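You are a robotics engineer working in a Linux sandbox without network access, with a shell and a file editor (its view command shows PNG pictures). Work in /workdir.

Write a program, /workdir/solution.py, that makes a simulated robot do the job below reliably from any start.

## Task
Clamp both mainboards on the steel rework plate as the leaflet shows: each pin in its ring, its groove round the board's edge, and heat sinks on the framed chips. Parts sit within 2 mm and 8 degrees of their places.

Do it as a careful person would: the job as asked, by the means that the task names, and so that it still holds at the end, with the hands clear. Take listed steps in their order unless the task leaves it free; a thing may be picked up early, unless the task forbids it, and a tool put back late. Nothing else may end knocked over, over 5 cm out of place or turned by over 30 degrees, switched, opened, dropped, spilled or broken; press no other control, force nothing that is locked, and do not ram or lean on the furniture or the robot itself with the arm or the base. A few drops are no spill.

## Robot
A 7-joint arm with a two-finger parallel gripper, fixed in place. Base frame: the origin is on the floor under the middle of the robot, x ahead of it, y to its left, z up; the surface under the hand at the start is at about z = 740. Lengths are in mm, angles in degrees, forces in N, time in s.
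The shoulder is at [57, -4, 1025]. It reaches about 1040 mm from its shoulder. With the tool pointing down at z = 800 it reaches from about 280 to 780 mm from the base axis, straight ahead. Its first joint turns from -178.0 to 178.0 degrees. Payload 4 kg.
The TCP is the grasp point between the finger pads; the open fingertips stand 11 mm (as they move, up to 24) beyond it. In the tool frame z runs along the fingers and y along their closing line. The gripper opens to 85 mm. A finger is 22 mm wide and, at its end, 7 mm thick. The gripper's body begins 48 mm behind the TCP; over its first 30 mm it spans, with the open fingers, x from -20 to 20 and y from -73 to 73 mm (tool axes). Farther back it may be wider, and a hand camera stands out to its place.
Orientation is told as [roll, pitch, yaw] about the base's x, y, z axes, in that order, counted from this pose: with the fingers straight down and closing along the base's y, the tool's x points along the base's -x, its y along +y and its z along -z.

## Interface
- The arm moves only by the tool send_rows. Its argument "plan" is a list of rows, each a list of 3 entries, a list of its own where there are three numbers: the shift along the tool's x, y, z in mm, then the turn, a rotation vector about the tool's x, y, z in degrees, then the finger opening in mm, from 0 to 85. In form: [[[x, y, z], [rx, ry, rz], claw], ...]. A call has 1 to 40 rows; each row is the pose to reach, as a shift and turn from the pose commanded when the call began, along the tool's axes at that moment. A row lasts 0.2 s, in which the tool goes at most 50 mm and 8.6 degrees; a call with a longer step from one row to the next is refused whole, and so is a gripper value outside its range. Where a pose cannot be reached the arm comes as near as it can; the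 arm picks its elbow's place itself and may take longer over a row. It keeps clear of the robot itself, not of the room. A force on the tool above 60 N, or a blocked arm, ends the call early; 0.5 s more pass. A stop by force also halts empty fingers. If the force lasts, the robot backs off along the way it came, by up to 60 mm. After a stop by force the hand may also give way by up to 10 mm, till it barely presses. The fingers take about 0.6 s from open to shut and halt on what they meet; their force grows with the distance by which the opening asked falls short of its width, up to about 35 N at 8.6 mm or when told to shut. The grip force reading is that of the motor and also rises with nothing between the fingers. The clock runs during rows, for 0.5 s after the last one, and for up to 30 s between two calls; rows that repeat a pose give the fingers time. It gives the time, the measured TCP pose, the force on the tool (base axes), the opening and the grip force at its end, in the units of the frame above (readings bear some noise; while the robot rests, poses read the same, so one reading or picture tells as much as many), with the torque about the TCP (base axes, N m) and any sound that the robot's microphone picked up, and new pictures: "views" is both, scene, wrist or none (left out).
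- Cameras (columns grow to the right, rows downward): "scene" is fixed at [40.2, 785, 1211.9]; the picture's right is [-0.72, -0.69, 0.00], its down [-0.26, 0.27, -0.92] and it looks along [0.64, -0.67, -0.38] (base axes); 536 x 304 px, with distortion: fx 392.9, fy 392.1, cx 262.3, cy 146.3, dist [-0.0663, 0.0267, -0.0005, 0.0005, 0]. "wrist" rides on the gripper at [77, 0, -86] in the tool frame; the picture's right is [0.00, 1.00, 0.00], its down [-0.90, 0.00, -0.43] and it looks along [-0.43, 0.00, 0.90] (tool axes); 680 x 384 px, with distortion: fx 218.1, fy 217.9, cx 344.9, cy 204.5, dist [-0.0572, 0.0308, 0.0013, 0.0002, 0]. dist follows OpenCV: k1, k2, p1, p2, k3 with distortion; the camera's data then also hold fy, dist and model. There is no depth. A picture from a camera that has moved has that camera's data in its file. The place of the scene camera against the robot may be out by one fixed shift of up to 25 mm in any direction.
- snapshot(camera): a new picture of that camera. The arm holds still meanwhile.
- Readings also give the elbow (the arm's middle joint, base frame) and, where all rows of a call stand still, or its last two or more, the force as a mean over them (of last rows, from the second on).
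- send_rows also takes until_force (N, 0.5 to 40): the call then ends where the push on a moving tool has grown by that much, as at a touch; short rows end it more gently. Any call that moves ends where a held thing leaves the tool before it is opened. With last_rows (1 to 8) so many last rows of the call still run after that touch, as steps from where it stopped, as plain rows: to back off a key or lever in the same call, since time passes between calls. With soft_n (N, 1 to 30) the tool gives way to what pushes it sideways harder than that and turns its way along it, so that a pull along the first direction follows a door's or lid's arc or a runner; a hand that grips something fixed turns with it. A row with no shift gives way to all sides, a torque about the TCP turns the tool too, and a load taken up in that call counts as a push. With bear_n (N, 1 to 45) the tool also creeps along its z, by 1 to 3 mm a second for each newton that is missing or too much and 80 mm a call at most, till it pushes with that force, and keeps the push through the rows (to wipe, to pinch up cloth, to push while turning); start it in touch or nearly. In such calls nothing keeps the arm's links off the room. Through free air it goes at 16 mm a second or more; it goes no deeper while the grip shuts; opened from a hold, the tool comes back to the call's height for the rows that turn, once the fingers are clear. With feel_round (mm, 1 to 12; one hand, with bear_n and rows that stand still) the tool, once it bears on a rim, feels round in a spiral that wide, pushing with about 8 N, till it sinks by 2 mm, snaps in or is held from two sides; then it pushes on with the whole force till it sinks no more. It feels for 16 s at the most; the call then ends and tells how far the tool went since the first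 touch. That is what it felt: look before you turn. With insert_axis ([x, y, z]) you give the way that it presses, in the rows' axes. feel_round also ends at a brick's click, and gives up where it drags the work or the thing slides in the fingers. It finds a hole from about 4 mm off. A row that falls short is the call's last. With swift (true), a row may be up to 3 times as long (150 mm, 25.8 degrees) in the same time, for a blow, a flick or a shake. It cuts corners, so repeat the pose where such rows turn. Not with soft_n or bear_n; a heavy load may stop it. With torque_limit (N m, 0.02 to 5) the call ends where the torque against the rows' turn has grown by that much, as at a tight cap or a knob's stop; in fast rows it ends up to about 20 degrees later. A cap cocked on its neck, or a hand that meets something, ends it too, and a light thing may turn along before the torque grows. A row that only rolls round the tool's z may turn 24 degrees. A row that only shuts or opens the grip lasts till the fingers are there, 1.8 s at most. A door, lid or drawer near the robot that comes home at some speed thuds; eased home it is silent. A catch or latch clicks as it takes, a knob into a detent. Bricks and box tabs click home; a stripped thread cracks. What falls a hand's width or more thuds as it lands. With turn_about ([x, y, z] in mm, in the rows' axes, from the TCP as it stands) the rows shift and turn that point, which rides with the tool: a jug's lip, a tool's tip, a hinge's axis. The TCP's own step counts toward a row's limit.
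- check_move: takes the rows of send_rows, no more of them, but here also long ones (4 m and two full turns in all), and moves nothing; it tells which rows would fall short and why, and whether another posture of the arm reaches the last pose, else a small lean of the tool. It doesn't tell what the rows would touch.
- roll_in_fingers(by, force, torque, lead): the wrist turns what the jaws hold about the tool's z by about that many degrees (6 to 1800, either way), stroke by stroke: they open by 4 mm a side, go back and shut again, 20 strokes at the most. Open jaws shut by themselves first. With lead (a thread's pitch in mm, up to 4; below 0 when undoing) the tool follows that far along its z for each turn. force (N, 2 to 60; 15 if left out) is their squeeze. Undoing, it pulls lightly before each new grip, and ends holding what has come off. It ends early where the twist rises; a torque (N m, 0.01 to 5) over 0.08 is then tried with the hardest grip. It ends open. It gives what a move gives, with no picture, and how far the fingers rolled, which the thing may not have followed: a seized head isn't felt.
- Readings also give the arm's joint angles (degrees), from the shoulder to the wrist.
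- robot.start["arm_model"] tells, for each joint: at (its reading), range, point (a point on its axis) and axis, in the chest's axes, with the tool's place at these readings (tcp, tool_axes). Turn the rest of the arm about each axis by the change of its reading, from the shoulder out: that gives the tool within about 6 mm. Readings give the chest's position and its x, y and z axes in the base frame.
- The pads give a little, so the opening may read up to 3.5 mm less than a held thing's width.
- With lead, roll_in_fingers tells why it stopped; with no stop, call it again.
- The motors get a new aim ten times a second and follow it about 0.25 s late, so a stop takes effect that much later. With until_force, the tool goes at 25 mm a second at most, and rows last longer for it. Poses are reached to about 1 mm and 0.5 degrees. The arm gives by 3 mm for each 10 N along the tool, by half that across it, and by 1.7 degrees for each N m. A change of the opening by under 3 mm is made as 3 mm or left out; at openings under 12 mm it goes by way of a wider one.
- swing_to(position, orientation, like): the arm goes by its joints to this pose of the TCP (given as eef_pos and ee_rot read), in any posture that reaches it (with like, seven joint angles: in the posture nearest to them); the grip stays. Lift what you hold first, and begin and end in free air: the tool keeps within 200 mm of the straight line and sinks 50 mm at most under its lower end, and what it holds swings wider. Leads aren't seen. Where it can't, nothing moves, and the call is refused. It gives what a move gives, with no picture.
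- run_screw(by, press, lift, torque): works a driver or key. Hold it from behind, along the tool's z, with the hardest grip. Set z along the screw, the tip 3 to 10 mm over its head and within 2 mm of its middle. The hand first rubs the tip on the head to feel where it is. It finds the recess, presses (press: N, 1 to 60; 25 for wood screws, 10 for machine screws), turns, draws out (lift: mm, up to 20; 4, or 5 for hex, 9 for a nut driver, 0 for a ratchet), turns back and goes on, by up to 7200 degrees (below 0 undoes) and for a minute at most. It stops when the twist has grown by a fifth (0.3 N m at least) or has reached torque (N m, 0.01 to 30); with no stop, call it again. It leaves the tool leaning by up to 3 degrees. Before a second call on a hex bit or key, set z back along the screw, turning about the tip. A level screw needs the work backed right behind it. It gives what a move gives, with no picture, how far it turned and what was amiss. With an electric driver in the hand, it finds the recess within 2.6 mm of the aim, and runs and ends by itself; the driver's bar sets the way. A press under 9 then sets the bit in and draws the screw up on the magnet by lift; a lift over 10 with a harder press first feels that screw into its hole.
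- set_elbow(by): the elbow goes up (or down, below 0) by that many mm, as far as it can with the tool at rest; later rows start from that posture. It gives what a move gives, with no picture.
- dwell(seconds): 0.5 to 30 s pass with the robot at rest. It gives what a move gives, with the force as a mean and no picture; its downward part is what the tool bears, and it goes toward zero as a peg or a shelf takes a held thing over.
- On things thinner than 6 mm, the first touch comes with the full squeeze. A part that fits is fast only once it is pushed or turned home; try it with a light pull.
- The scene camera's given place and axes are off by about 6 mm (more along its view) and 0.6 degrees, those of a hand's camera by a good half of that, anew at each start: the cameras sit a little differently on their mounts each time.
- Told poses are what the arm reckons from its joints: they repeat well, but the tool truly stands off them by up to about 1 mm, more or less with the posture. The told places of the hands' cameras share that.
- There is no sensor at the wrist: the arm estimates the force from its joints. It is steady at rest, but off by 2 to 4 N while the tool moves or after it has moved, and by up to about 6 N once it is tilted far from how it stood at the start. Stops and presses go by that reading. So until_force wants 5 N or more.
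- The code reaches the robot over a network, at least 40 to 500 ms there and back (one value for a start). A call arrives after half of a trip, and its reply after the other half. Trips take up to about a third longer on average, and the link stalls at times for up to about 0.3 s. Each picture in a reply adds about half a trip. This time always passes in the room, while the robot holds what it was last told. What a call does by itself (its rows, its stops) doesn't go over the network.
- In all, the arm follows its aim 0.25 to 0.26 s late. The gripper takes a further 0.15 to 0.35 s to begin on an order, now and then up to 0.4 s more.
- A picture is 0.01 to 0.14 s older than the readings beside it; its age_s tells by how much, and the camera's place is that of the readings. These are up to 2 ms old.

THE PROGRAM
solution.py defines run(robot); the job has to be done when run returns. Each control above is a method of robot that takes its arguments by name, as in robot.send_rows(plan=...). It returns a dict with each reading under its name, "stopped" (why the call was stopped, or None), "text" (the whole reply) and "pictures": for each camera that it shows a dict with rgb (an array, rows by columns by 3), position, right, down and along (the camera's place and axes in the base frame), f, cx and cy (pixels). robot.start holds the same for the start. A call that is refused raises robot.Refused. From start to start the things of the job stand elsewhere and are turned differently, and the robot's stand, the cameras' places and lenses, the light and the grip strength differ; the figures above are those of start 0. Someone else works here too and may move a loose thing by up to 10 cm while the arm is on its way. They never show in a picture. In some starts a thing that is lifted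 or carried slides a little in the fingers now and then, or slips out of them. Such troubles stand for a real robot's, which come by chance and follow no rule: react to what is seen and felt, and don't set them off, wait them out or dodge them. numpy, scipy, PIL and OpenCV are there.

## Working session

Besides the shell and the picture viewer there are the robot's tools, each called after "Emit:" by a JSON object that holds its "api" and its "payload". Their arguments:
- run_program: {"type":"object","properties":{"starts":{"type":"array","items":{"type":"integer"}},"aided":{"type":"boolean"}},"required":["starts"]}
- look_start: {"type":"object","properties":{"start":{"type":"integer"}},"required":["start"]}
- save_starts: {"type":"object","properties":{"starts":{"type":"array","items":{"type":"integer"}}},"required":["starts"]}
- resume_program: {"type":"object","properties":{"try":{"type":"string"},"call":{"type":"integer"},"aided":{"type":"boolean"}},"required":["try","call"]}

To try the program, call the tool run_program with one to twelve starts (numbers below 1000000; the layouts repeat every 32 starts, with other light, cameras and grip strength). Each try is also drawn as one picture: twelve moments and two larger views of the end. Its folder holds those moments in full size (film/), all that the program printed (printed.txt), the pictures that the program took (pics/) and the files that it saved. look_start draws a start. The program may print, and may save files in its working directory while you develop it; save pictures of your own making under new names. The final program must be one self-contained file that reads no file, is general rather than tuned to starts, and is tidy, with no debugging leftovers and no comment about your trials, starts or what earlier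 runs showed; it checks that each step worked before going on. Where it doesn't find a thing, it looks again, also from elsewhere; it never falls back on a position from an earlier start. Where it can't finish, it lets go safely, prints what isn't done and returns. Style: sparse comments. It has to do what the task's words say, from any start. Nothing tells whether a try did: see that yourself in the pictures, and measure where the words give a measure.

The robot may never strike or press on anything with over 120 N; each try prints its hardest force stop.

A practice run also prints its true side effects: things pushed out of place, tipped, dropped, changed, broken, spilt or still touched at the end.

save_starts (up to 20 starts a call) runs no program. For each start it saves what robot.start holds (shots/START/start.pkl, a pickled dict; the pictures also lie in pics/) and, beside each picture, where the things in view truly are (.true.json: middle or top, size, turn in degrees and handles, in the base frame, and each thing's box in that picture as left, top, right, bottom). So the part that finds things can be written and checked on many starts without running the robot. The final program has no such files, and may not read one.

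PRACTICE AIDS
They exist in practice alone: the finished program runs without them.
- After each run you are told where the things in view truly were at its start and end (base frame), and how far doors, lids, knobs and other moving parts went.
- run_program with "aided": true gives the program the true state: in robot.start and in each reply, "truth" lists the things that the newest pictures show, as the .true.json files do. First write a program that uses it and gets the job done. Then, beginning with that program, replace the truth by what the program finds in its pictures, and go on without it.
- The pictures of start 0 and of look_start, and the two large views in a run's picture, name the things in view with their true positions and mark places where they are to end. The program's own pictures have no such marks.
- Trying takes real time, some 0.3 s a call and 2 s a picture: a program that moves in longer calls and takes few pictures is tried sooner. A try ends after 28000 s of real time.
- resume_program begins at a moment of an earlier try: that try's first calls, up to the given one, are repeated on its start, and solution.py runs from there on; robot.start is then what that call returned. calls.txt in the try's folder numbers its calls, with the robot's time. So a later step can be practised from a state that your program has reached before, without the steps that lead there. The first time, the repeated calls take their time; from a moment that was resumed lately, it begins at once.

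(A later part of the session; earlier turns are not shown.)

```bash
cd /workdir && ls -la . src dev runs && wc -l src/*.py && cat src/a_geom.py src/b_view.py
```

```text
.:
total 56
drwxr-xr-x  8 agent agent  4096 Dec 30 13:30 .
drwxr-xr-x 22 root  root   4096 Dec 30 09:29 ..
drwxr-xr-x  2 agent agent  4096 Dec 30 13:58 dev
-rw-r--r--  1 agent agent   783 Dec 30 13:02 ls.py
-rw-r--r--  1 agent agent   406 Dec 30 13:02 mont.py
drwxr-xr-x  2 agent agent  4096 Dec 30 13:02 pics
drwxr-xr-x 13 agent agent  4096 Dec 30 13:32 runs
drwxr-xr-x 34 agent agent  4096 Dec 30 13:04 shots
-rw-r--r--  1 agent agent 11026 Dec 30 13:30 solution.py
drwxr-xr-x  2 agent agent  4096 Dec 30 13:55 src
-rw-r--r--  1 agent agent   802 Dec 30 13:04 st.py
drwxr-xr-x  3 agent agent  4096 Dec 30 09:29 start0

dev:
total 68
drwxr-xr-x 2 agent agent 4096 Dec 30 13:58 .
drwxr-xr-x 8 agent agent 4096 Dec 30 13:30 ..
-rw-r--r-- 1 agent agent 2079 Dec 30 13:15 ba.py
-rw-r--r-- 1 agent agent 3449 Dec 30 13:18 base.py
-rw-r--r-- 1 agent agent 1562 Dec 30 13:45 cal.pkl
-rw-r--r-- 1 agent agent 1884 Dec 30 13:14 camlib.py
-rw-r--r-- 1 agent agent 1021 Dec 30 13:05 e1.py
-rw-r--r-- 1 agent agent 1487 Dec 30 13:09 e2.py
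-rw-r--r-- 1 agent agent 2837 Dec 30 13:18 e3.py
-rw-r--r-- 1 agent agent 1483 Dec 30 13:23 e4.py
-rw-r--r-- 1 agent agent 2413 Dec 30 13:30 e5.py
-rw-r--r-- 1 agent agent  823 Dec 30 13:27 fine.py
-rw-r--r-- 1 agent agent  176 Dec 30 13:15 fix16.npy
-rw-r--r-- 1 agent agent 1690 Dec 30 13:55 lib.py
-rw-r--r-- 1 agent agent  894 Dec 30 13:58 t_rec.py
-rw-r--r-- 1 agent agent  646 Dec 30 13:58 t_site.py
-rw-r--r-- 1 agent agent  704 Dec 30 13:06 view.py

runs:
total 52
drwxr-xr-x 13 agent agent 4096 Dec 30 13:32 .
drwxr-xr-x  8 agent agent 4096 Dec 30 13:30 ..
drwxr-xr-x  3 agent agent 4096 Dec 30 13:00 002_start1
drwxr-xr-x  4 agent agent 4096 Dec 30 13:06 004_start0
drwxr-xr-x  4 agent agent 4096 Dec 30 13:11 005_start16
drwxr-xr-x  4 agent agent 4096 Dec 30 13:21 006_start16
drwxr-xr-x  4 agent agent 4096 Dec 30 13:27 007_start16
drwxr-xr-x  4 agent agent 4096 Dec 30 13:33 008_start10
drwxr-xr-x  4 agent agent 4096 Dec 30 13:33 008_start20
drwxr-xr-x  4 agent agent 4096 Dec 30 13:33 008_start27
drwxr-xr-x  4 agent agent 4096 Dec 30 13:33 008_start28
drwxr-xr-x  4 agent agent 4096 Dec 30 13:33 008_start29
drwxr-xr-x  4 agent agent 4096 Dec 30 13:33 008_start4

src:
total 56
drwxr-xr-x 2 agent agent  4096 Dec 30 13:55 .
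drwxr-xr-x 8 agent agent  4096 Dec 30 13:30 ..
-rw-r--r-- 1 agent agent  3254 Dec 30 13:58 a_geom.py
-rw-r--r-- 1 agent agent  8897 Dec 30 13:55 b_view.py
-rw-r--r-- 1 agent agent 10261 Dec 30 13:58 b_w_things.py
-rw-r--r-- 1 agent agent 11159 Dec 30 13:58 b_x_site.py
-rw-r--r-- 1 agent agent  6210 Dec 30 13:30 c_arm.py
  132 src/a_geom.py
  165 src/b_view.py
  217 src/b_w_things.py
  208 src/b_x_site.py
  116 src/c_arm.py
  838 total
"""Clamps both mainboards on the rework plate: boards, then their pins, then the heat sinks."""
import copy
import itertools
from dataclasses import dataclass
from functools import cache, cached_property

import cv2
import numpy as np
from scipy.ndimage import map_coordinates, median_filter
from scipy.optimize import least_squares
from scipy.spatial.transform import Rotation

UP = np.array([0.0, 0.0, 1.0])
TOOL_DOWN = np.diag([-1.0, 1.0, -1.0])
CAMERA = np.array([77.0, 0.0, -86.0])


class Failed(Exception):
    """A step did not work."""


def vec(*values):
    return np.array(values, float)


def unit(v):
    return v / np.linalg.norm(v)


def spin(turn):
    return cv2.Rodrigues(np.radians(np.asarray(turn, float)))[0]


def rotvec(R):
    return Rotation.from_matrix(R).as_rotvec(degrees=True)


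def rz(angle):
    return spin([0, 0, angle])


def turn_between(A, B):
    return np.degrees(np.arccos(np.clip(((A * B).sum() - 1) / 2, -1, 1)))


def heading(v):
    return np.degrees(np.arctan2(v[1], v[0]))


def wrap(angle, period=360):
    return (angle + period / 2) % period - period / 2


def angle_between(a, b):
    return np.degrees(np.arccos(np.clip(np.dot(a, b), -1, 1)))


def align(a, b):
    """The least rotation that takes unit vector a to b."""
    axis = np.cross(a, b)
    return spin(axis / (np.linalg.norm(axis) + 1e-12) * angle_between(a, b))


def tool(yaw, tilt=0.0, toward=0.0):
    """Fingers down at that yaw, then leant so that they point toward that heading."""
    return spin(tilt * rz(toward) @ [0, -1, 0]) @ rz(yaw) @ TOOL_DOWN


def tip_length(opening):
    """How far the fingertips stand beyond the TCP."""
    return 10.9 + 0.957 * (np.sqrt(57.15 ** 2 - (opening / 2 - 4.9) ** 2) - 43.04)


def lattice(*axes):
    return np.stack(np.meshgrid(*axes, indexing="ij"), -1).reshape(-1, len(axes)).astype(float)


def disc(radius):
    return cv2.getStructuringElement(cv2.MORPH_ELLIPSE, (2 * radius + 1,) * 2)


def opened(mask, radius):
    return cv2.morphologyEx(mask.astype(np.uint8), cv2.MORPH_OPEN, disc(radius))


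def closed(mask, radius):
    return cv2.morphologyEx(mask.astype(np.uint8), cv2.MORPH_CLOSE, disc(radius))


def teal(rgb):
    r, g, b = np.moveaxis(rgb, -1, 0).astype(np.float32)
    return (2 * r < np.minimum(g, b)) & (abs(g - b) < 0.25 * g) & (g > 40)


@dataclass
class Pose:
    p: np.ndarray
    R: np.ndarray

    def __call__(self, points):
        return np.asarray(points, float) @ self.R.T + self.p

    def __matmul__(self, other):
        return Pose(self(other.p), self.R @ other.R)

    def local(self, points):
        return (np.asarray(points, float) - self.p) @ self.R

    def inverse(self):
        return Pose(-self.p @ self.R, self.R.T)

    def shifted(self, shift):
        return Pose(self.p + shift, self.R)

    def turned(self, R):
        return Pose(self.p, self.R @ R)

    def at_height(self, z):
        return Pose(vec(*self.p[:2], z), self.R)

    def nudged(self, x):
        """Shifted by x[:3] and turned by x[3:], along its own axes."""
        return Pose(self(x[:3]), self.R @ spin(x[3:6]))

    @property
    def yaw(self):
        return heading(self.R[:, 0])

    @property
    def tilt(self):
        return angle_between(self.R[:, 2], UP)



RED, BLUE, WARM, WHITE, BRIGHT = range(5)


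def hand_pieces(opening):
    """Convex pieces of the hand that stand in the wrist camera's view, in the tool frame."""
    tip, half = tip_length(opening), opening / 2
    pad = lattice([-11, 11], [half + 0.5, half + 7.5], [tip, tip - 38])
    link = np.vstack([lattice([-7, 7], [half + 13], [tip - 6]), lattice([-14, 14], [half + 4, half + 22], [tip - 40]),
                      lattice([-19, 19], [half / 2 + 2, half / 2 + 50], [-52, -62])])
    return pad, link, pad * [1, -1, 1], link * [1, -1, 1], lattice([-20, 24], [-35, 35], [-55, -65])


class View:
    """A wrist picture. The camera's told place is corrected by the shared array mount."""

    def __init__(self, picture, hand, opening, mount):
        axes = Rotation.from_matrix(np.c_[picture["right"], picture["down"], picture["along"]]).as_matrix()
        self.told, self.hand, self.mount = Pose(vec(*picture["position"]), axes), hand, mount
        self.focal, self.middle, self.dist = vec(picture["f"], picture["fy"]), vec(picture["cx"], picture["cy"]), picture["dist"]
        self.rgb = picture["rgb"]
        mat = self.rgb[teal(self.rgb)]
        self.gain = (120 / np.median(mat, axis=0)[[1, 1, 2]] if len(mat) > 500 else np.ones(3)).astype(np.float32)
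        r, g, b = cv2.GaussianBlur(self.rgb * self.gain, (0, 0), 0.5).transpose(2, 0, 1)
        self.layers = np.stack([r - g, b - r, r - b, np.minimum(r, np.minimum(g, b)), (r + 2 * g) / 3])
        self.clear = np.pad(np.ones(np.subtract(r.shape, 6), np.uint8), 3)
        self.hide(hand(piece) for piece in hand_pieces(opening))

    def hide(self, solids):
        mask = np.ones_like(self.clear)
        for points in solids:
            if self.camera.local(points)[:, 2].min() > 5:
                cv2.fillConvexPoly(mask, cv2.convexHull(self.project(points).round().astype(np.int32)), 0)
        self.clear = self.clear & cv2.erode(mask, disc(1))

    def without(self, things):
        """The same picture, with what these things cover left out."""
        other = copy.copy(self)
        other.hide(thing.pose(thing.kind.hull(0.3)) for thing in things)
        return other

    @property
    def camera(self):
        return self.told.nudged(self.mount)

    def project(self, points):
        c = self.camera.local(points)
        xy = c[..., :2] / np.maximum(c[..., 2:], 1)
        x, y = xy[..., 0], xy[..., 1]
        k1, k2, p1, p2, k3 = self.dist
        s = np.minimum(x * x + y * y, 5)
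        tangential = np.stack([2 * p1 * x * y + p2 * (s + 2 * x * x), p1 * (s + 2 * y * y) + 2 * p2 * x * y], -1)
        return (xy * (1 + s * (k1 + s * (k2 + s * k3)))[..., None] + tangential) * self.focal + self.middle

    def sees(self, pixels):
        u, v = np.moveaxis(np.clip(np.round(pixels), 0, np.array(self.clear.shape[::-1]) - 1).astype(int), -1, 0)
        return self.clear[v, u] > 0

    def sample(self, layer, pixels):
        u, v = np.moveaxis(pixels, -1, 0)
        return map_coordinates(self.layers, np.broadcast_arrays(layer, v, u), order=1, mode="nearest")

    def colours(self, points):
        """The colours at a grid of points, and whether each is in sight."""
        pixels = self.project(points).astype(np.float32)
        return cv2.remap(self.rgb, pixels, None, cv2.INTER_LINEAR) * self.gain, self.sees(pixels)


@dataclass
class Lines:
    """Stations on the bright lines of a thing's top, or on edges whose bright side lies along across."""
    points: np.ndarray
    across: np.ndarray
    layer: np.ndarray
    gap: np.ndarray
    edge: np.ndarray

    @staticmethod
    def of(points, across, layer, gap, edge=False):
        n = len(points)
        return Lines(points, np.broadcast_to(across, (n, 3)), np.full(n, layer), np.full(n, gap), np.full(n, edge))

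    @staticmethod
    def ring(centre, radius, layer, gap):
        out = np.array([rz(a)[:, 0] for a in range(0, 360, 15)])
        return Lines.of(centre + radius * out, out, layer, gap)

    @staticmethod
    def frame(centre, half, count, layer, gap, edge=False):
        sides = [np.c_[np.ones(count), np.linspace(-0.8, 0.8, count), np.zeros(count)] @ rz(a).T for a in range(0, 360, 90)]
        return Lines.join(Lines.of(centre + side * vec(*half, 0), -side.mean(0), layer, gap, edge) for side in sides)

    @staticmethod
    def join(pieces):
        return Lines(*map(np.concatenate, zip(*(vars(x).values() for x in pieces))))

    def probe(self, view, pose):
        """Pixels of the stations, with the normal and the line's reach there."""
        at, along, across = view.project(pose(self.points + 0.1 * np.stack([0 * self.across, np.cross(UP, self.across), self.across])))
        normal = (along - at)[:, ::-1] * [1, -1] / (np.linalg.norm(along - at, axis=1, keepdims=True) + 1e-9)
        scale = 10 * ((across - at) * normal).sum(1)
        return at, normal * np.sign(scale)[:, None], np.maximum(abs(scale) * self.gap, 1.3)[:, None]

    def shown(self, view, pose, at):
        """Which stations are in sight; an edge counts only where it is the thing's outline."""
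        return view.sees(at) & ~(self.edge & (self.across @ unit(pose.local(view.camera.p)) < -0.1))

    def contrast(self, view, at, step):
        """Two measures of how the lines stand out at these pixels: a smooth one and a strict one."""
        low, mid, high = (view.sample(self.layer, at + k * step) for k in (-1, 0, 1))
        return (np.where(self.edge, high - low, mid - (low + high) / 2),
                np.where(self.edge, np.minimum(high - mid, mid - low), mid - np.maximum(low, high)))

    def scores(self, views, pose, shifts=np.zeros((1, 3))):
        """From 0 (absent) to 1: how well the lines show with the thing at each shift from pose."""
        total, count = 0, 0
        for view in views:
            _, normal, gap = self.probe(view, pose)
            at = view.project(pose(self.points) + shifts[:, None])
            strict, seen = np.maximum(self.contrast(view, at, normal * gap)[1], 0), self.shown(view, pose, at)
            total, count = total + (seen * strict / (strict + 6)).sum(1), count + seen.sum(1)
        return total / np.maximum(count, 0.4 * len(self.points))

    def search(self, views, pose, reach, step, turns=(0,)):
        """The best level shift and turn from pose, and its score."""
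        span = np.arange(-(reach // step), reach // step + 1) * step
        shifts = lattice(span, span, [0])
        poses = [Pose(pose.p, rz(turn) @ pose.R) for turn in turns]
        scores = np.array([self.scores(views, x, shifts) for x in poses])
        i, j = np.unravel_index((scores - 0.04 * np.linalg.norm(shifts, axis=1) / reach).argmax(), scores.shape)
        return poses[i].shifted(shifts[j]), scores[i, j]

    def trace(self, view, pose, reach):
        """How far from each station its line lies in the picture, and the weight of that finding."""
        at, normal, gap = self.probe(view, pose)
        offsets = np.arange(-reach, reach + 0.1, 0.25)
        smooth, strict = self.contrast(view, at + offsets[:, None, None] * normal, normal * gap)
        best, n = smooth.argmax(0), np.arange(len(at))
        inner = np.clip(best, 1, len(offsets) - 2)
        a, b, c = smooth[inner - 1, n], smooth[inner, n], smooth[inner + 1, n]
        strength = np.maximum(strict[inner, n], 0) * (best == inner) * self.shown(view, pose, at)
        return at, normal, offsets[inner] + np.clip(0.125 * (c - a) / np.maximum(2 * b - a - c, 1e-6), -0.25, 0.25), strength / (strength + 12)

    def fit(self, views, pose, slack, mount_slack=()):
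        """Refines pose (and the camera's mount); slack is the doubt per axis. Also gives the share of lines met."""
        slack, mount = np.r_[slack, mount_slack], views[0].mount
        for reach in (2.0, 1.5, 1.25):
            traces = [self.trace(view, pose, reach) for view in views]
            at, normal, offset, strength = map(np.concatenate, zip(*traces))
            before, columns = mount.copy(), []
            for x in np.diag(1e-2 * slack):
                mount[:len(mount_slack)] += x[6:]
                moved = np.concatenate([view.project(pose.nudged(x)(self.points)) for view in views])
                columns.append(100 * ((moved - at) * normal).sum(1))
                mount[:] = before
            J, miss = np.transpose(columns), offset
            for scale in (1.0, 0.6, 0.4, 0.3, 0.3):
                weight = strength / (1 + (miss / scale) ** 2) / 0.3 ** 2
                x = np.linalg.solve(J.T * weight @ J + np.eye(len(slack)), J.T * weight @ offset)
                miss = offset - J @ x
            pose = pose.nudged(x * slack)
            mount[:len(mount_slack)] += (x * slack)[6:]
        seen = np.concatenate([self.shown(view, pose, trace[0]) for view, trace in zip(views, traces)])
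        return pose, ((abs(miss) < 0.5) & (strength > 0.25)).sum() / max(seen.sum(), 0.4 * len(self.points))
```

```bash
cd /workdir && cat src/b_w_things.py src/c_arm.py
```

```text
BEVEL = 1.6
FIN_PITCH = 7 / 24
SEAT, RIM = 0.5, 1.7  # heights of a chip's top and of its frame over the middle of a board


@dataclass(eq=False)
class Kind:
    """A sort of thing. Its frame has the origin in its middle and z up; a heat sink's fins run along y."""
    colour: str
    family: str
    size: np.ndarray
    top: Lines

    @property
    def round(self):
        return self.family == "pin"

    @cache
    def hull(self, grown=0.0):
        x, y, z = self.size / 2 + grown
        if self.round:
            return np.array([rz(a) @ [x, 0, h] for a in range(0, 360, 10) for h in (-z, z)])
        return lattice([-x, x], [-y, y], [-z, z])

    def depth(self, R):
        """How far it reaches below its middle in that attitude."""
        return (self.hull() @ R[2]).max()

    def at_rest(self, R):
        """The nearest attitude in which it stays put on a level top."""
        up = R[2]
        if self.round and abs(up[2]) < 0.7:
            face = unit(up * [1, 1, 0])
        else:
            face = np.sign(up) * (np.arange(3) == (2 if self.round else abs(up).argmax()))
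        return align(R @ face, UP) @ R


@dataclass(eq=False)
class Thing:
    kind: Kind
    pose: Pose
    sure: bool = False


@dataclass(eq=False)
class Place:
    """Where a thing belongs, in the plate's frame. A pin's x points away from its board."""
    name: str
    kind: Kind
    pose: Pose
    board: "Place" = None


def sink_kind(width):
    fins, along = width * FIN_PITCH * vec(-1.5, -0.5, 0.5, 1.5), width * np.linspace(-0.35, 0.35, 5)
    lines = [Lines.of(lattice(fins, along, [5.5]), vec(1, 0, 0), BRIGHT, width * FIN_PITCH / 2)]
    for s in (-1, 1):
        lines.append(Lines.of(lattice(np.r_[fins - 0.25, fins + 0.25], [s * width / 2], [5.5]), vec(0, -s, 0), WARM, 0.9, True))
        lines.append(Lines.of(lattice([s * width / 2], along, [5.5]), vec(-s, 0, 0), WARM, 0.9, True))
    return Kind("copper", "sink", vec(width, width, 11), Lines.join(lines))


PINS = {colour: Kind(colour, "pin", vec(15, 15, 16), Lines.ring(8 * UP, 3.65, WHITE, 1.8)) for colour in ("red", "blue", "yellow")}
LARGE, SMALL = sink_kind(16), sink_kind(11)
WARM_KINDS = [LARGE, SMALL, PINS["yellow"]]


def leaflet_steps():
    """The places, step by step as on the leaflet."""
    layout = {"customer": ("grey", -56, [(-6, 15), (8, -20)],
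                           [("yellow", 0, 15.95), ("blue", 0, -15.95), ("blue", 180, -2), ("red", 90, 6), ("red", 270, 4)]),
              "donor": ("green", 56, [(4, -16), (8, 21)], [("blue", 0, 6), ("blue", 180, 0), ("red", 90, -6), ("red", 270, -5)])}
    boards, pins, sinks = [], [], []
    for name, (colour, x, chips, rings) in layout.items():
        top = Lines.join([Lines.frame(vec(*chips[0], RIM), (8.85, 8.85), 7, WHITE, 1.2),
                          Lines.frame(vec(*chips[1], RIM), (6.35, 6.35), 5, WHITE, 1.2),
                          Lines.frame(-0.85 * UP, (22.5, 34.5), 8, WARM, 1.2)])
        board = Place(f"{name} board", Kind(colour, "board", vec(46, 70, 3.4), top), Pose(vec(x, 0, 5.7), np.eye(3)))
        boards.append([board])
        pins.append([Place(f"{tint} pin of the {name} board", PINS[tint],
                           Pose(vec(x, 0, 8) + rz(side) @ [39.13 if side % 180 else 27.36, along, 0], rz(side)), board)
                     for tint, side, along in rings])
        sinks.append([Place(f"{size} heat sink of the {name} board", kind, board.pose.shifted([*chip, SEAT + 5.5]), board)
                      for size, kind, chip in zip(("large", "small"), (LARGE, SMALL), chips)])
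    return boards + pins + sinks


STEPS = leaflet_steps()
PLACES = [place for step in STEPS for place in step]
BOARDS = [place for place in PLACES if place.kind.family == "board"]
PLATE_SIZE = vec(224, 136, 6)
RINGS = [Lines.ring(place.pose.p * [1, 1, 0], 8.75, {"red": RED, "blue": BLUE, "yellow": WARM}[place.kind.colour], 1.4)
         for place in PLACES if place.kind.round]
PLATE = Lines.join(RINGS + [Lines.frame(0 * UP, PLATE_SIZE[:2] / 2, 20, RED, 1.2, True)])
ATTITUDES = [rz(a) @ spin(b * axis) for a in range(0, 360, 15) for b in (0, 25, 45, 65, 90) for axis in (vec(1, 0, 0), vec(0.7, 0.7, 0))]
QUARTER_TURNS = Rotation.create_group("O").as_matrix().round()
FIRM = 1e-3


def painted(colour, rgb):
    """Where a picture shows a part of that colour, with its flanks, which mirror the mat."""
    r, g, b = np.moveaxis(rgb, -1, 0)
    if colour == "red":
        return (r > 1.35 * np.maximum(g, b) + 8) & (g < 1.25 * b + 8)
    if colour == "blue":
        return (b > 1.3 * g + 8) & (b > 1.35 * r)
    return (g > 1.13 * b + 3) & ((r > 0.9 * g) | (g < 80) | (b < 0.3 * g))


def tangent_planes(view, colour, point):
    """Planes through the camera that touch the outline of the part nearest to point, as normals and offsets."""
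    eye = view.camera.p
    distance, axes = np.linalg.norm(point - eye), align(-UP, unit(point - eye))
    span = np.arange(-27, 27.1, 0.3)
    flat = lattice(span, span, [0]).reshape(len(span), len(span), 3)
    rgb, seen = view.colours(point + flat @ axes.T)
    mask = opened(closed(painted(colour, cv2.GaussianBlur(rgb, (0, 0), 1.2)) & seen, 2), 4)
    _, labels, stats, middles = cv2.connectedComponentsWithStats(cv2.dilate(mask, disc(9)))
    off = np.linalg.norm(middles * 0.3 - 27, axis=1) + 100 * (stats[:, cv2.CC_STAT_AREA] < 1500)
    if off[1:].min(initial=100) > 15:
        return None
    region = labels == 1 + off[1:].argmin()
    if seen[region].mean() < 0.93:
        return None
    ways = np.array([rz(a)[:, 0] for a in range(0, 360, 12)])
    reach = (flat[region & (mask > 0)] @ ways.T).max(0)
    normals = (ways + np.outer(reach / distance, UP)) @ axes.T
    normals /= np.linalg.norm(normals, axis=1, keepdims=True)
    return normals, normals @ eye


def fit_solid(kind, planes, attitudes, floor=None):
    """The pose in which the solid touches all the planes, and the miss. On a floor it may only turn about the upright."""
    normals, offsets = map(np.concatenate, zip(*planes))
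    inverse = np.linalg.pinv(normals)

    def room(R):
        return offsets - BEVEL - (normals @ R @ kind.hull(-BEVEL).T).max(1)

    def polish(R):
        def misses(x):
            rest = 0.002 * x[4:] if floor is None else [8 * (x[2] - floor - kind.depth(R)), 10 * x[4], 10 * x[5]]
            return np.r_[room(spin(x[4:]) @ R) - normals @ x[:3] - x[3], 3 * x[3], rest]

        start = np.r_[inverse @ room(R), np.zeros(4)]
        if floor is not None:
            start[2] = floor + kind.depth(R)
        found = least_squares(misses, start, loss="soft_l1", f_scale=0.4, x_scale=[1, 1, 1, 1, 8, 8, 8], max_nfev=25)
        return Pose(found.x[:3], spin(found.x[4:]) @ R), abs(found.fun).mean()

    likely = sorted(attitudes, key=lambda R: (room(R) - normals @ (inverse @ room(R))).std())[:3]
    return min(map(polish, likely), key=lambda x: x[1])


def facing(view, pose, normal):
    return unit(view.camera.p - pose.p) @ pose.R @ normal


def fin_evidence(kind, views, pose):
    """Positive where the faces that should show fins in that pose do."""
    width, total = kind.size[0], 0
    phase = np.linspace(-1.4375, 1.4375, 24)
    x = phase * width * FIN_PITCH
    patches = [(UP, lattice(x, s * width * np.linspace(0.15, 0.38, 5), [5.5])) for s in (-1, 1)]
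    patches += [(vec(0, s, 0), lattice(x, [s * width / 2], np.linspace(1.2, 4.2, 5))) for s in (-1, 1)]
    for view, (normal, points) in itertools.product(views, patches):
        profile = view.colours(pose(points).reshape(len(x), -1, 3))[0][..., 1].mean(1)
        ripple = profile - np.polyval(np.polyfit(x, profile, 2), x)
        swing = 2 * abs(ripple @ np.exp(2j * np.pi * phase)) / (profile + 10).sum()
        square_on = facing(view, pose, normal)
        total += np.clip(4 * (square_on - 0.45), 0, 1) * np.clip(12 * (1.01 - square_on), 0.3, 1) * (min(swing, 0.2) - 0.05)
    return 4 * total


def head_evidence(kind, views, pose):
    """Positive where the pin's white ring and its groove lie as in that pose."""
    total = 0
    rim = np.array([rz(a) @ [7, 0, 0] for a in range(0, 360, 10)])
    for view in views:
        end_on = facing(view, pose, UP)
        if end_on > 0.45:
            total += kind.top.fit([view], pose, [1, 1, FIRM, FIRM, FIRM, FIRM])[1] - 0.4
        if abs(end_on) < 0.6:
            side = rim[facing(view, pose, rim.T) > -1]
            head, groove = (np.ptp(view.colours(pose([side + z * UP]))[0], axis=-1).mean() for z in (3.5, -3.5))
            total += (head - groove) / (head + groove + 10)
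    return total


def recognise(colour, views, point, floors):
    """The small part near point, and by how much its top is told from its other faces. None if no part fits."""
    outlines = [(view, tangent_planes(view, colour, point)) for view in views]
    views, planes = [v for v, x in outlines if x], [x for _, x in outlines if x]
    if len(views) < 2:
        return None, 0
    kinds = WARM_KINDS if colour in ("copper", "yellow") else [PINS[colour]]
    kind, pose, miss = min(((kind, *fit_solid(kind, planes, ATTITUDES)) for kind in kinds), key=lambda x: x[2])
    if miss > 0.8:
        return None, 0
    R = kind.at_rest(pose.R)
    foot = pose.p[2] - kind.depth(R)
    floor = min(floors(pose.p), key=lambda z: abs(z + 1 - foot))
    level, level_miss = fit_solid(kind, planes, [R], floor if abs(floor + 1 - foot) < 3.5 else foot)
    if level_miss < 1.3 * miss + 0.1 or turn_between(R, pose.R) < 11:
        pose = level.turned(level.R.T @ kind.at_rest(level.R))
    evidence = head_evidence if kind.round else fin_evidence
    turns = [np.eye(3), spin([180, 0, 0])] if kind.round else [Q for Q in QUARTER_TURNS if np.allclose(abs(Q) @ kind.size, kind.size)]
    ranked = sorted(((evidence(kind, views, pose.turned(Q)), pose.R @ Q) for Q in turns), key=lambda x: -x[0])
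    score, R = ranked[0]
    rival = next(s for s, other in ranked if other[:, 2] @ R[:, 2] < 0.5 or abs(other[:, 1] @ R[:, 1]) < 0.5)
    if kind.round and abs(R[2, 2]) < 0.99:
        R = R @ rz(heading(R[2]))
    note("   recognise", colour, kind.size[0], pose.p, "up", R[:, 2], "miss %.2f/%.2f margin %.2f views %d" % (miss, level_miss, score - rival, len(views)))  # dev
    return Thing(kind, Pose(pose.p, R), True), score - rival

def hand_points(opening):
    """Points on the outside of the hand, in the tool frame."""
    tip, half = tip_length(opening), opening / 2
    finger = np.vstack([
        lattice(np.linspace(-9, 9, 5), [half, half + 3.5, half + 7], [tip]),
        lattice([-11, 11], [half, half + 7], tip - vec(2, 8, 14, 20, 28, 37)),
        lattice([-7, 0, 7], [half + 12], tip - vec(5, 10, 20, 30)),
        lattice([-14, 0, 14], [half + 8, half + 24], [tip - 38]),
        lattice([-20, 0, 20], [10, 30, 50 + half / 2], [-35, -48, -78])])
    round_ = np.radians(np.arange(0, 360, 30))
    wrist = np.vstack([np.c_[46 * np.cos(round_), 46 * np.sin(round_), np.full(12, z)] for z in (-80, -130, -200, -310)])
    camera = np.vstack([lattice([x], np.linspace(-26, 26, 5), [z]) for x, z in ((58, -92), (79, -82), (100, -73), (110, -100))])
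    return np.vstack([finger, finger * [1, -1, 1], wrist, camera])


class Arm:
    """Moves the tool along checked paths and keeps the commanded pose."""

    def __init__(self, robot):
        self.robot = robot
        model = robot.start["arm_model"]
        joints = np.array(model["point"]) + robot.start["chest position"]
        tcp = np.array(model["tcp"]) + robot.start["chest position"]
        self.shoulder = vec(*joints[0, :2], joints[1, 2])
        self.upper, self.fore, self.hand = np.linalg.norm(np.diff([joints[1], joints[3], joints[5], tcp], axis=0), axis=1)
        self.read(robot.start)
        self.aim, self.claw = self.pose, 85.0

    def read(self, reply):
        self.reply = reply
        self.pose = Pose(vec(*reply["eef_pos"]), Rotation.from_euler("xyz", reply["ee_rot"], degrees=True).as_matrix() @ TOOL_DOWN)
        self.opening = reply["opening"]

    def joints(self, pose):
        """Joint angles with the elbow straight up, or None where they lack a margin to their limits."""
        w = pose.p - self.hand * pose.R[:, 2] - self.shoulder
        d = np.linalg.norm(w)
        bend = np.degrees(np.arccos(np.clip((d * d - self.upper ** 2 - self.fore ** 2) / (2 * self.upper * self.fore), -1, 1)))
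        if not 19 < bend < 138:
            return None
        lift = np.degrees(np.arccos(w[2] / d) - np.arcsin(self.fore * np.sin(np.radians(bend)) / d))
        M = (rz(heading(w)) @ spin([0, lift + bend, 0])).T @ pose.R
        q = vec(heading(w), lift, 0, bend, -heading(M[:, 2]), angle_between(M[:, 2], UP), wrap(heading(M[2]), 360))
        return q if abs(q[4]) < 130 and 14 < q[5] < 110 and abs(q[6]) < 158 else None

    @staticmethod
    def line(a, b, long_way=False, step=45.0):
        """Poses from a (left out) to b, with lean and yaw changing evenly."""
        leans = [align(-UP, x.R[:, 2]) for x in (a, b)]
        yaws = [heading((lean.T @ x.R @ TOOL_DOWN)[:, 0]) for lean, x in zip(leans, (a, b))]
        la, lb = map(rotvec, leans)
        turn = wrap(yaws[1] - yaws[0])
        if long_way:
            turn -= np.copysign(360, turn)
        n = int(np.ceil(max(np.linalg.norm(b.p - a.p) / step, (abs(turn) + np.linalg.norm(lb - la)) / 7.8, 1e-6)))
        return [Pose(a.p + t * (b.p - a.p), spin(la + t * (lb - la)) @ rz(yaws[0] + t * turn) @ TOOL_DOWN)
                for t in np.arange(1, n + 1) / n]

    def route(self, a, b, free):
        """A path from a to b that the joints can follow and on which free(pose) holds."""
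        def via(x, rise, pull):
            out = x.p[:2] - self.shoulder[:2]
            inner = vec(*(self.shoulder[:2] + out * (1 - pull + pull * 500 / np.linalg.norm(out))), x.p[2] + rise)
            return Pose(inner, x.R)

        def upright(x):
            return Pose(x.p, align(x.R[:, 2], -UP) @ x.R)

        detours = [([a], [b])]
        for rise, pull in ((15, 0.3), (30, 0.6), (40, 1.0)):
            detours.append(([a, via(a, rise, pull)], [via(b, rise, pull), b]))
        va, vb = via(a, 50, 1.0), via(b, 50, 1.0)
        detours.append(([a, va, upright(va)], [upright(vb), vb, b]))
        for (head, tail), long_way in itertools.product(detours, (False, True)):
            stops = head + tail
            path = [x for i in range(len(stops) - 1) for x in self.line(stops[i], stops[i + 1], long_way and i == len(head) - 1)]
            q = [self.joints(x) for x in path]
            if any(x is None for x in q[1:]):
                continue
            q = [x for x in [self.joints(a)] + q if x is not None]
            if np.abs(np.diff(q, axis=0)).max(initial=0) < 40 and all(free(x) for x in path[:-1]):
                return path
        return None

    def follow(self, path, claw=None, look=False, **options):
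        """Runs along the poses; returns False if a force ended the move early."""
        self.claw = self.claw if claw is None else float(np.clip(claw, 0, 85))
        while path:
            start, rows = self.aim, []
            for x in path[:40]:
                rel = start.inverse() @ x
                if np.linalg.norm(rotvec(rel.R)) > 165:
                    break
                rows.append([rel.p.tolist(), rotvec(rel.R).tolist(), self.claw])
            last, part, path = path[len(rows) - 1], path[:len(rows)], path[len(rows):]
            self.read(self.robot.send_rows(plan=rows, views="wrist" if look and not path else "none", **options))
            if self.reply["stopped"] or np.linalg.norm(self.pose.p - last.p) > 6:
                nearest = min([start] + part, key=lambda x: np.linalg.norm(x.p - self.pose.p))
                steady = np.linalg.norm(rotvec(nearest.R.T @ self.pose.R)) < 1
                self.aim = Pose(self.pose.p, nearest.R if steady else self.pose.R)
                return False
            self.aim = last
        return True

    def straight(self, goal, step=45.0, rest=0, **options):
        return self.follow(self.line(self.aim, goal, step=step) + [goal] * rest, **options)

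    def set_claw(self, claw, **options):
        self.follow([self.aim] * 2, claw, **options)

    def swing(self, goal):
        euler = Rotation.from_matrix(goal.R @ TOOL_DOWN).as_euler("xyz", degrees=True)
        self.read(self.robot.swing_to(position=goal.p.tolist(), orientation=euler.tolist(), like=self.joints(goal).tolist()))
        self.aim = goal if np.linalg.norm(self.pose.p - goal.p) < 4 else self.pose
```

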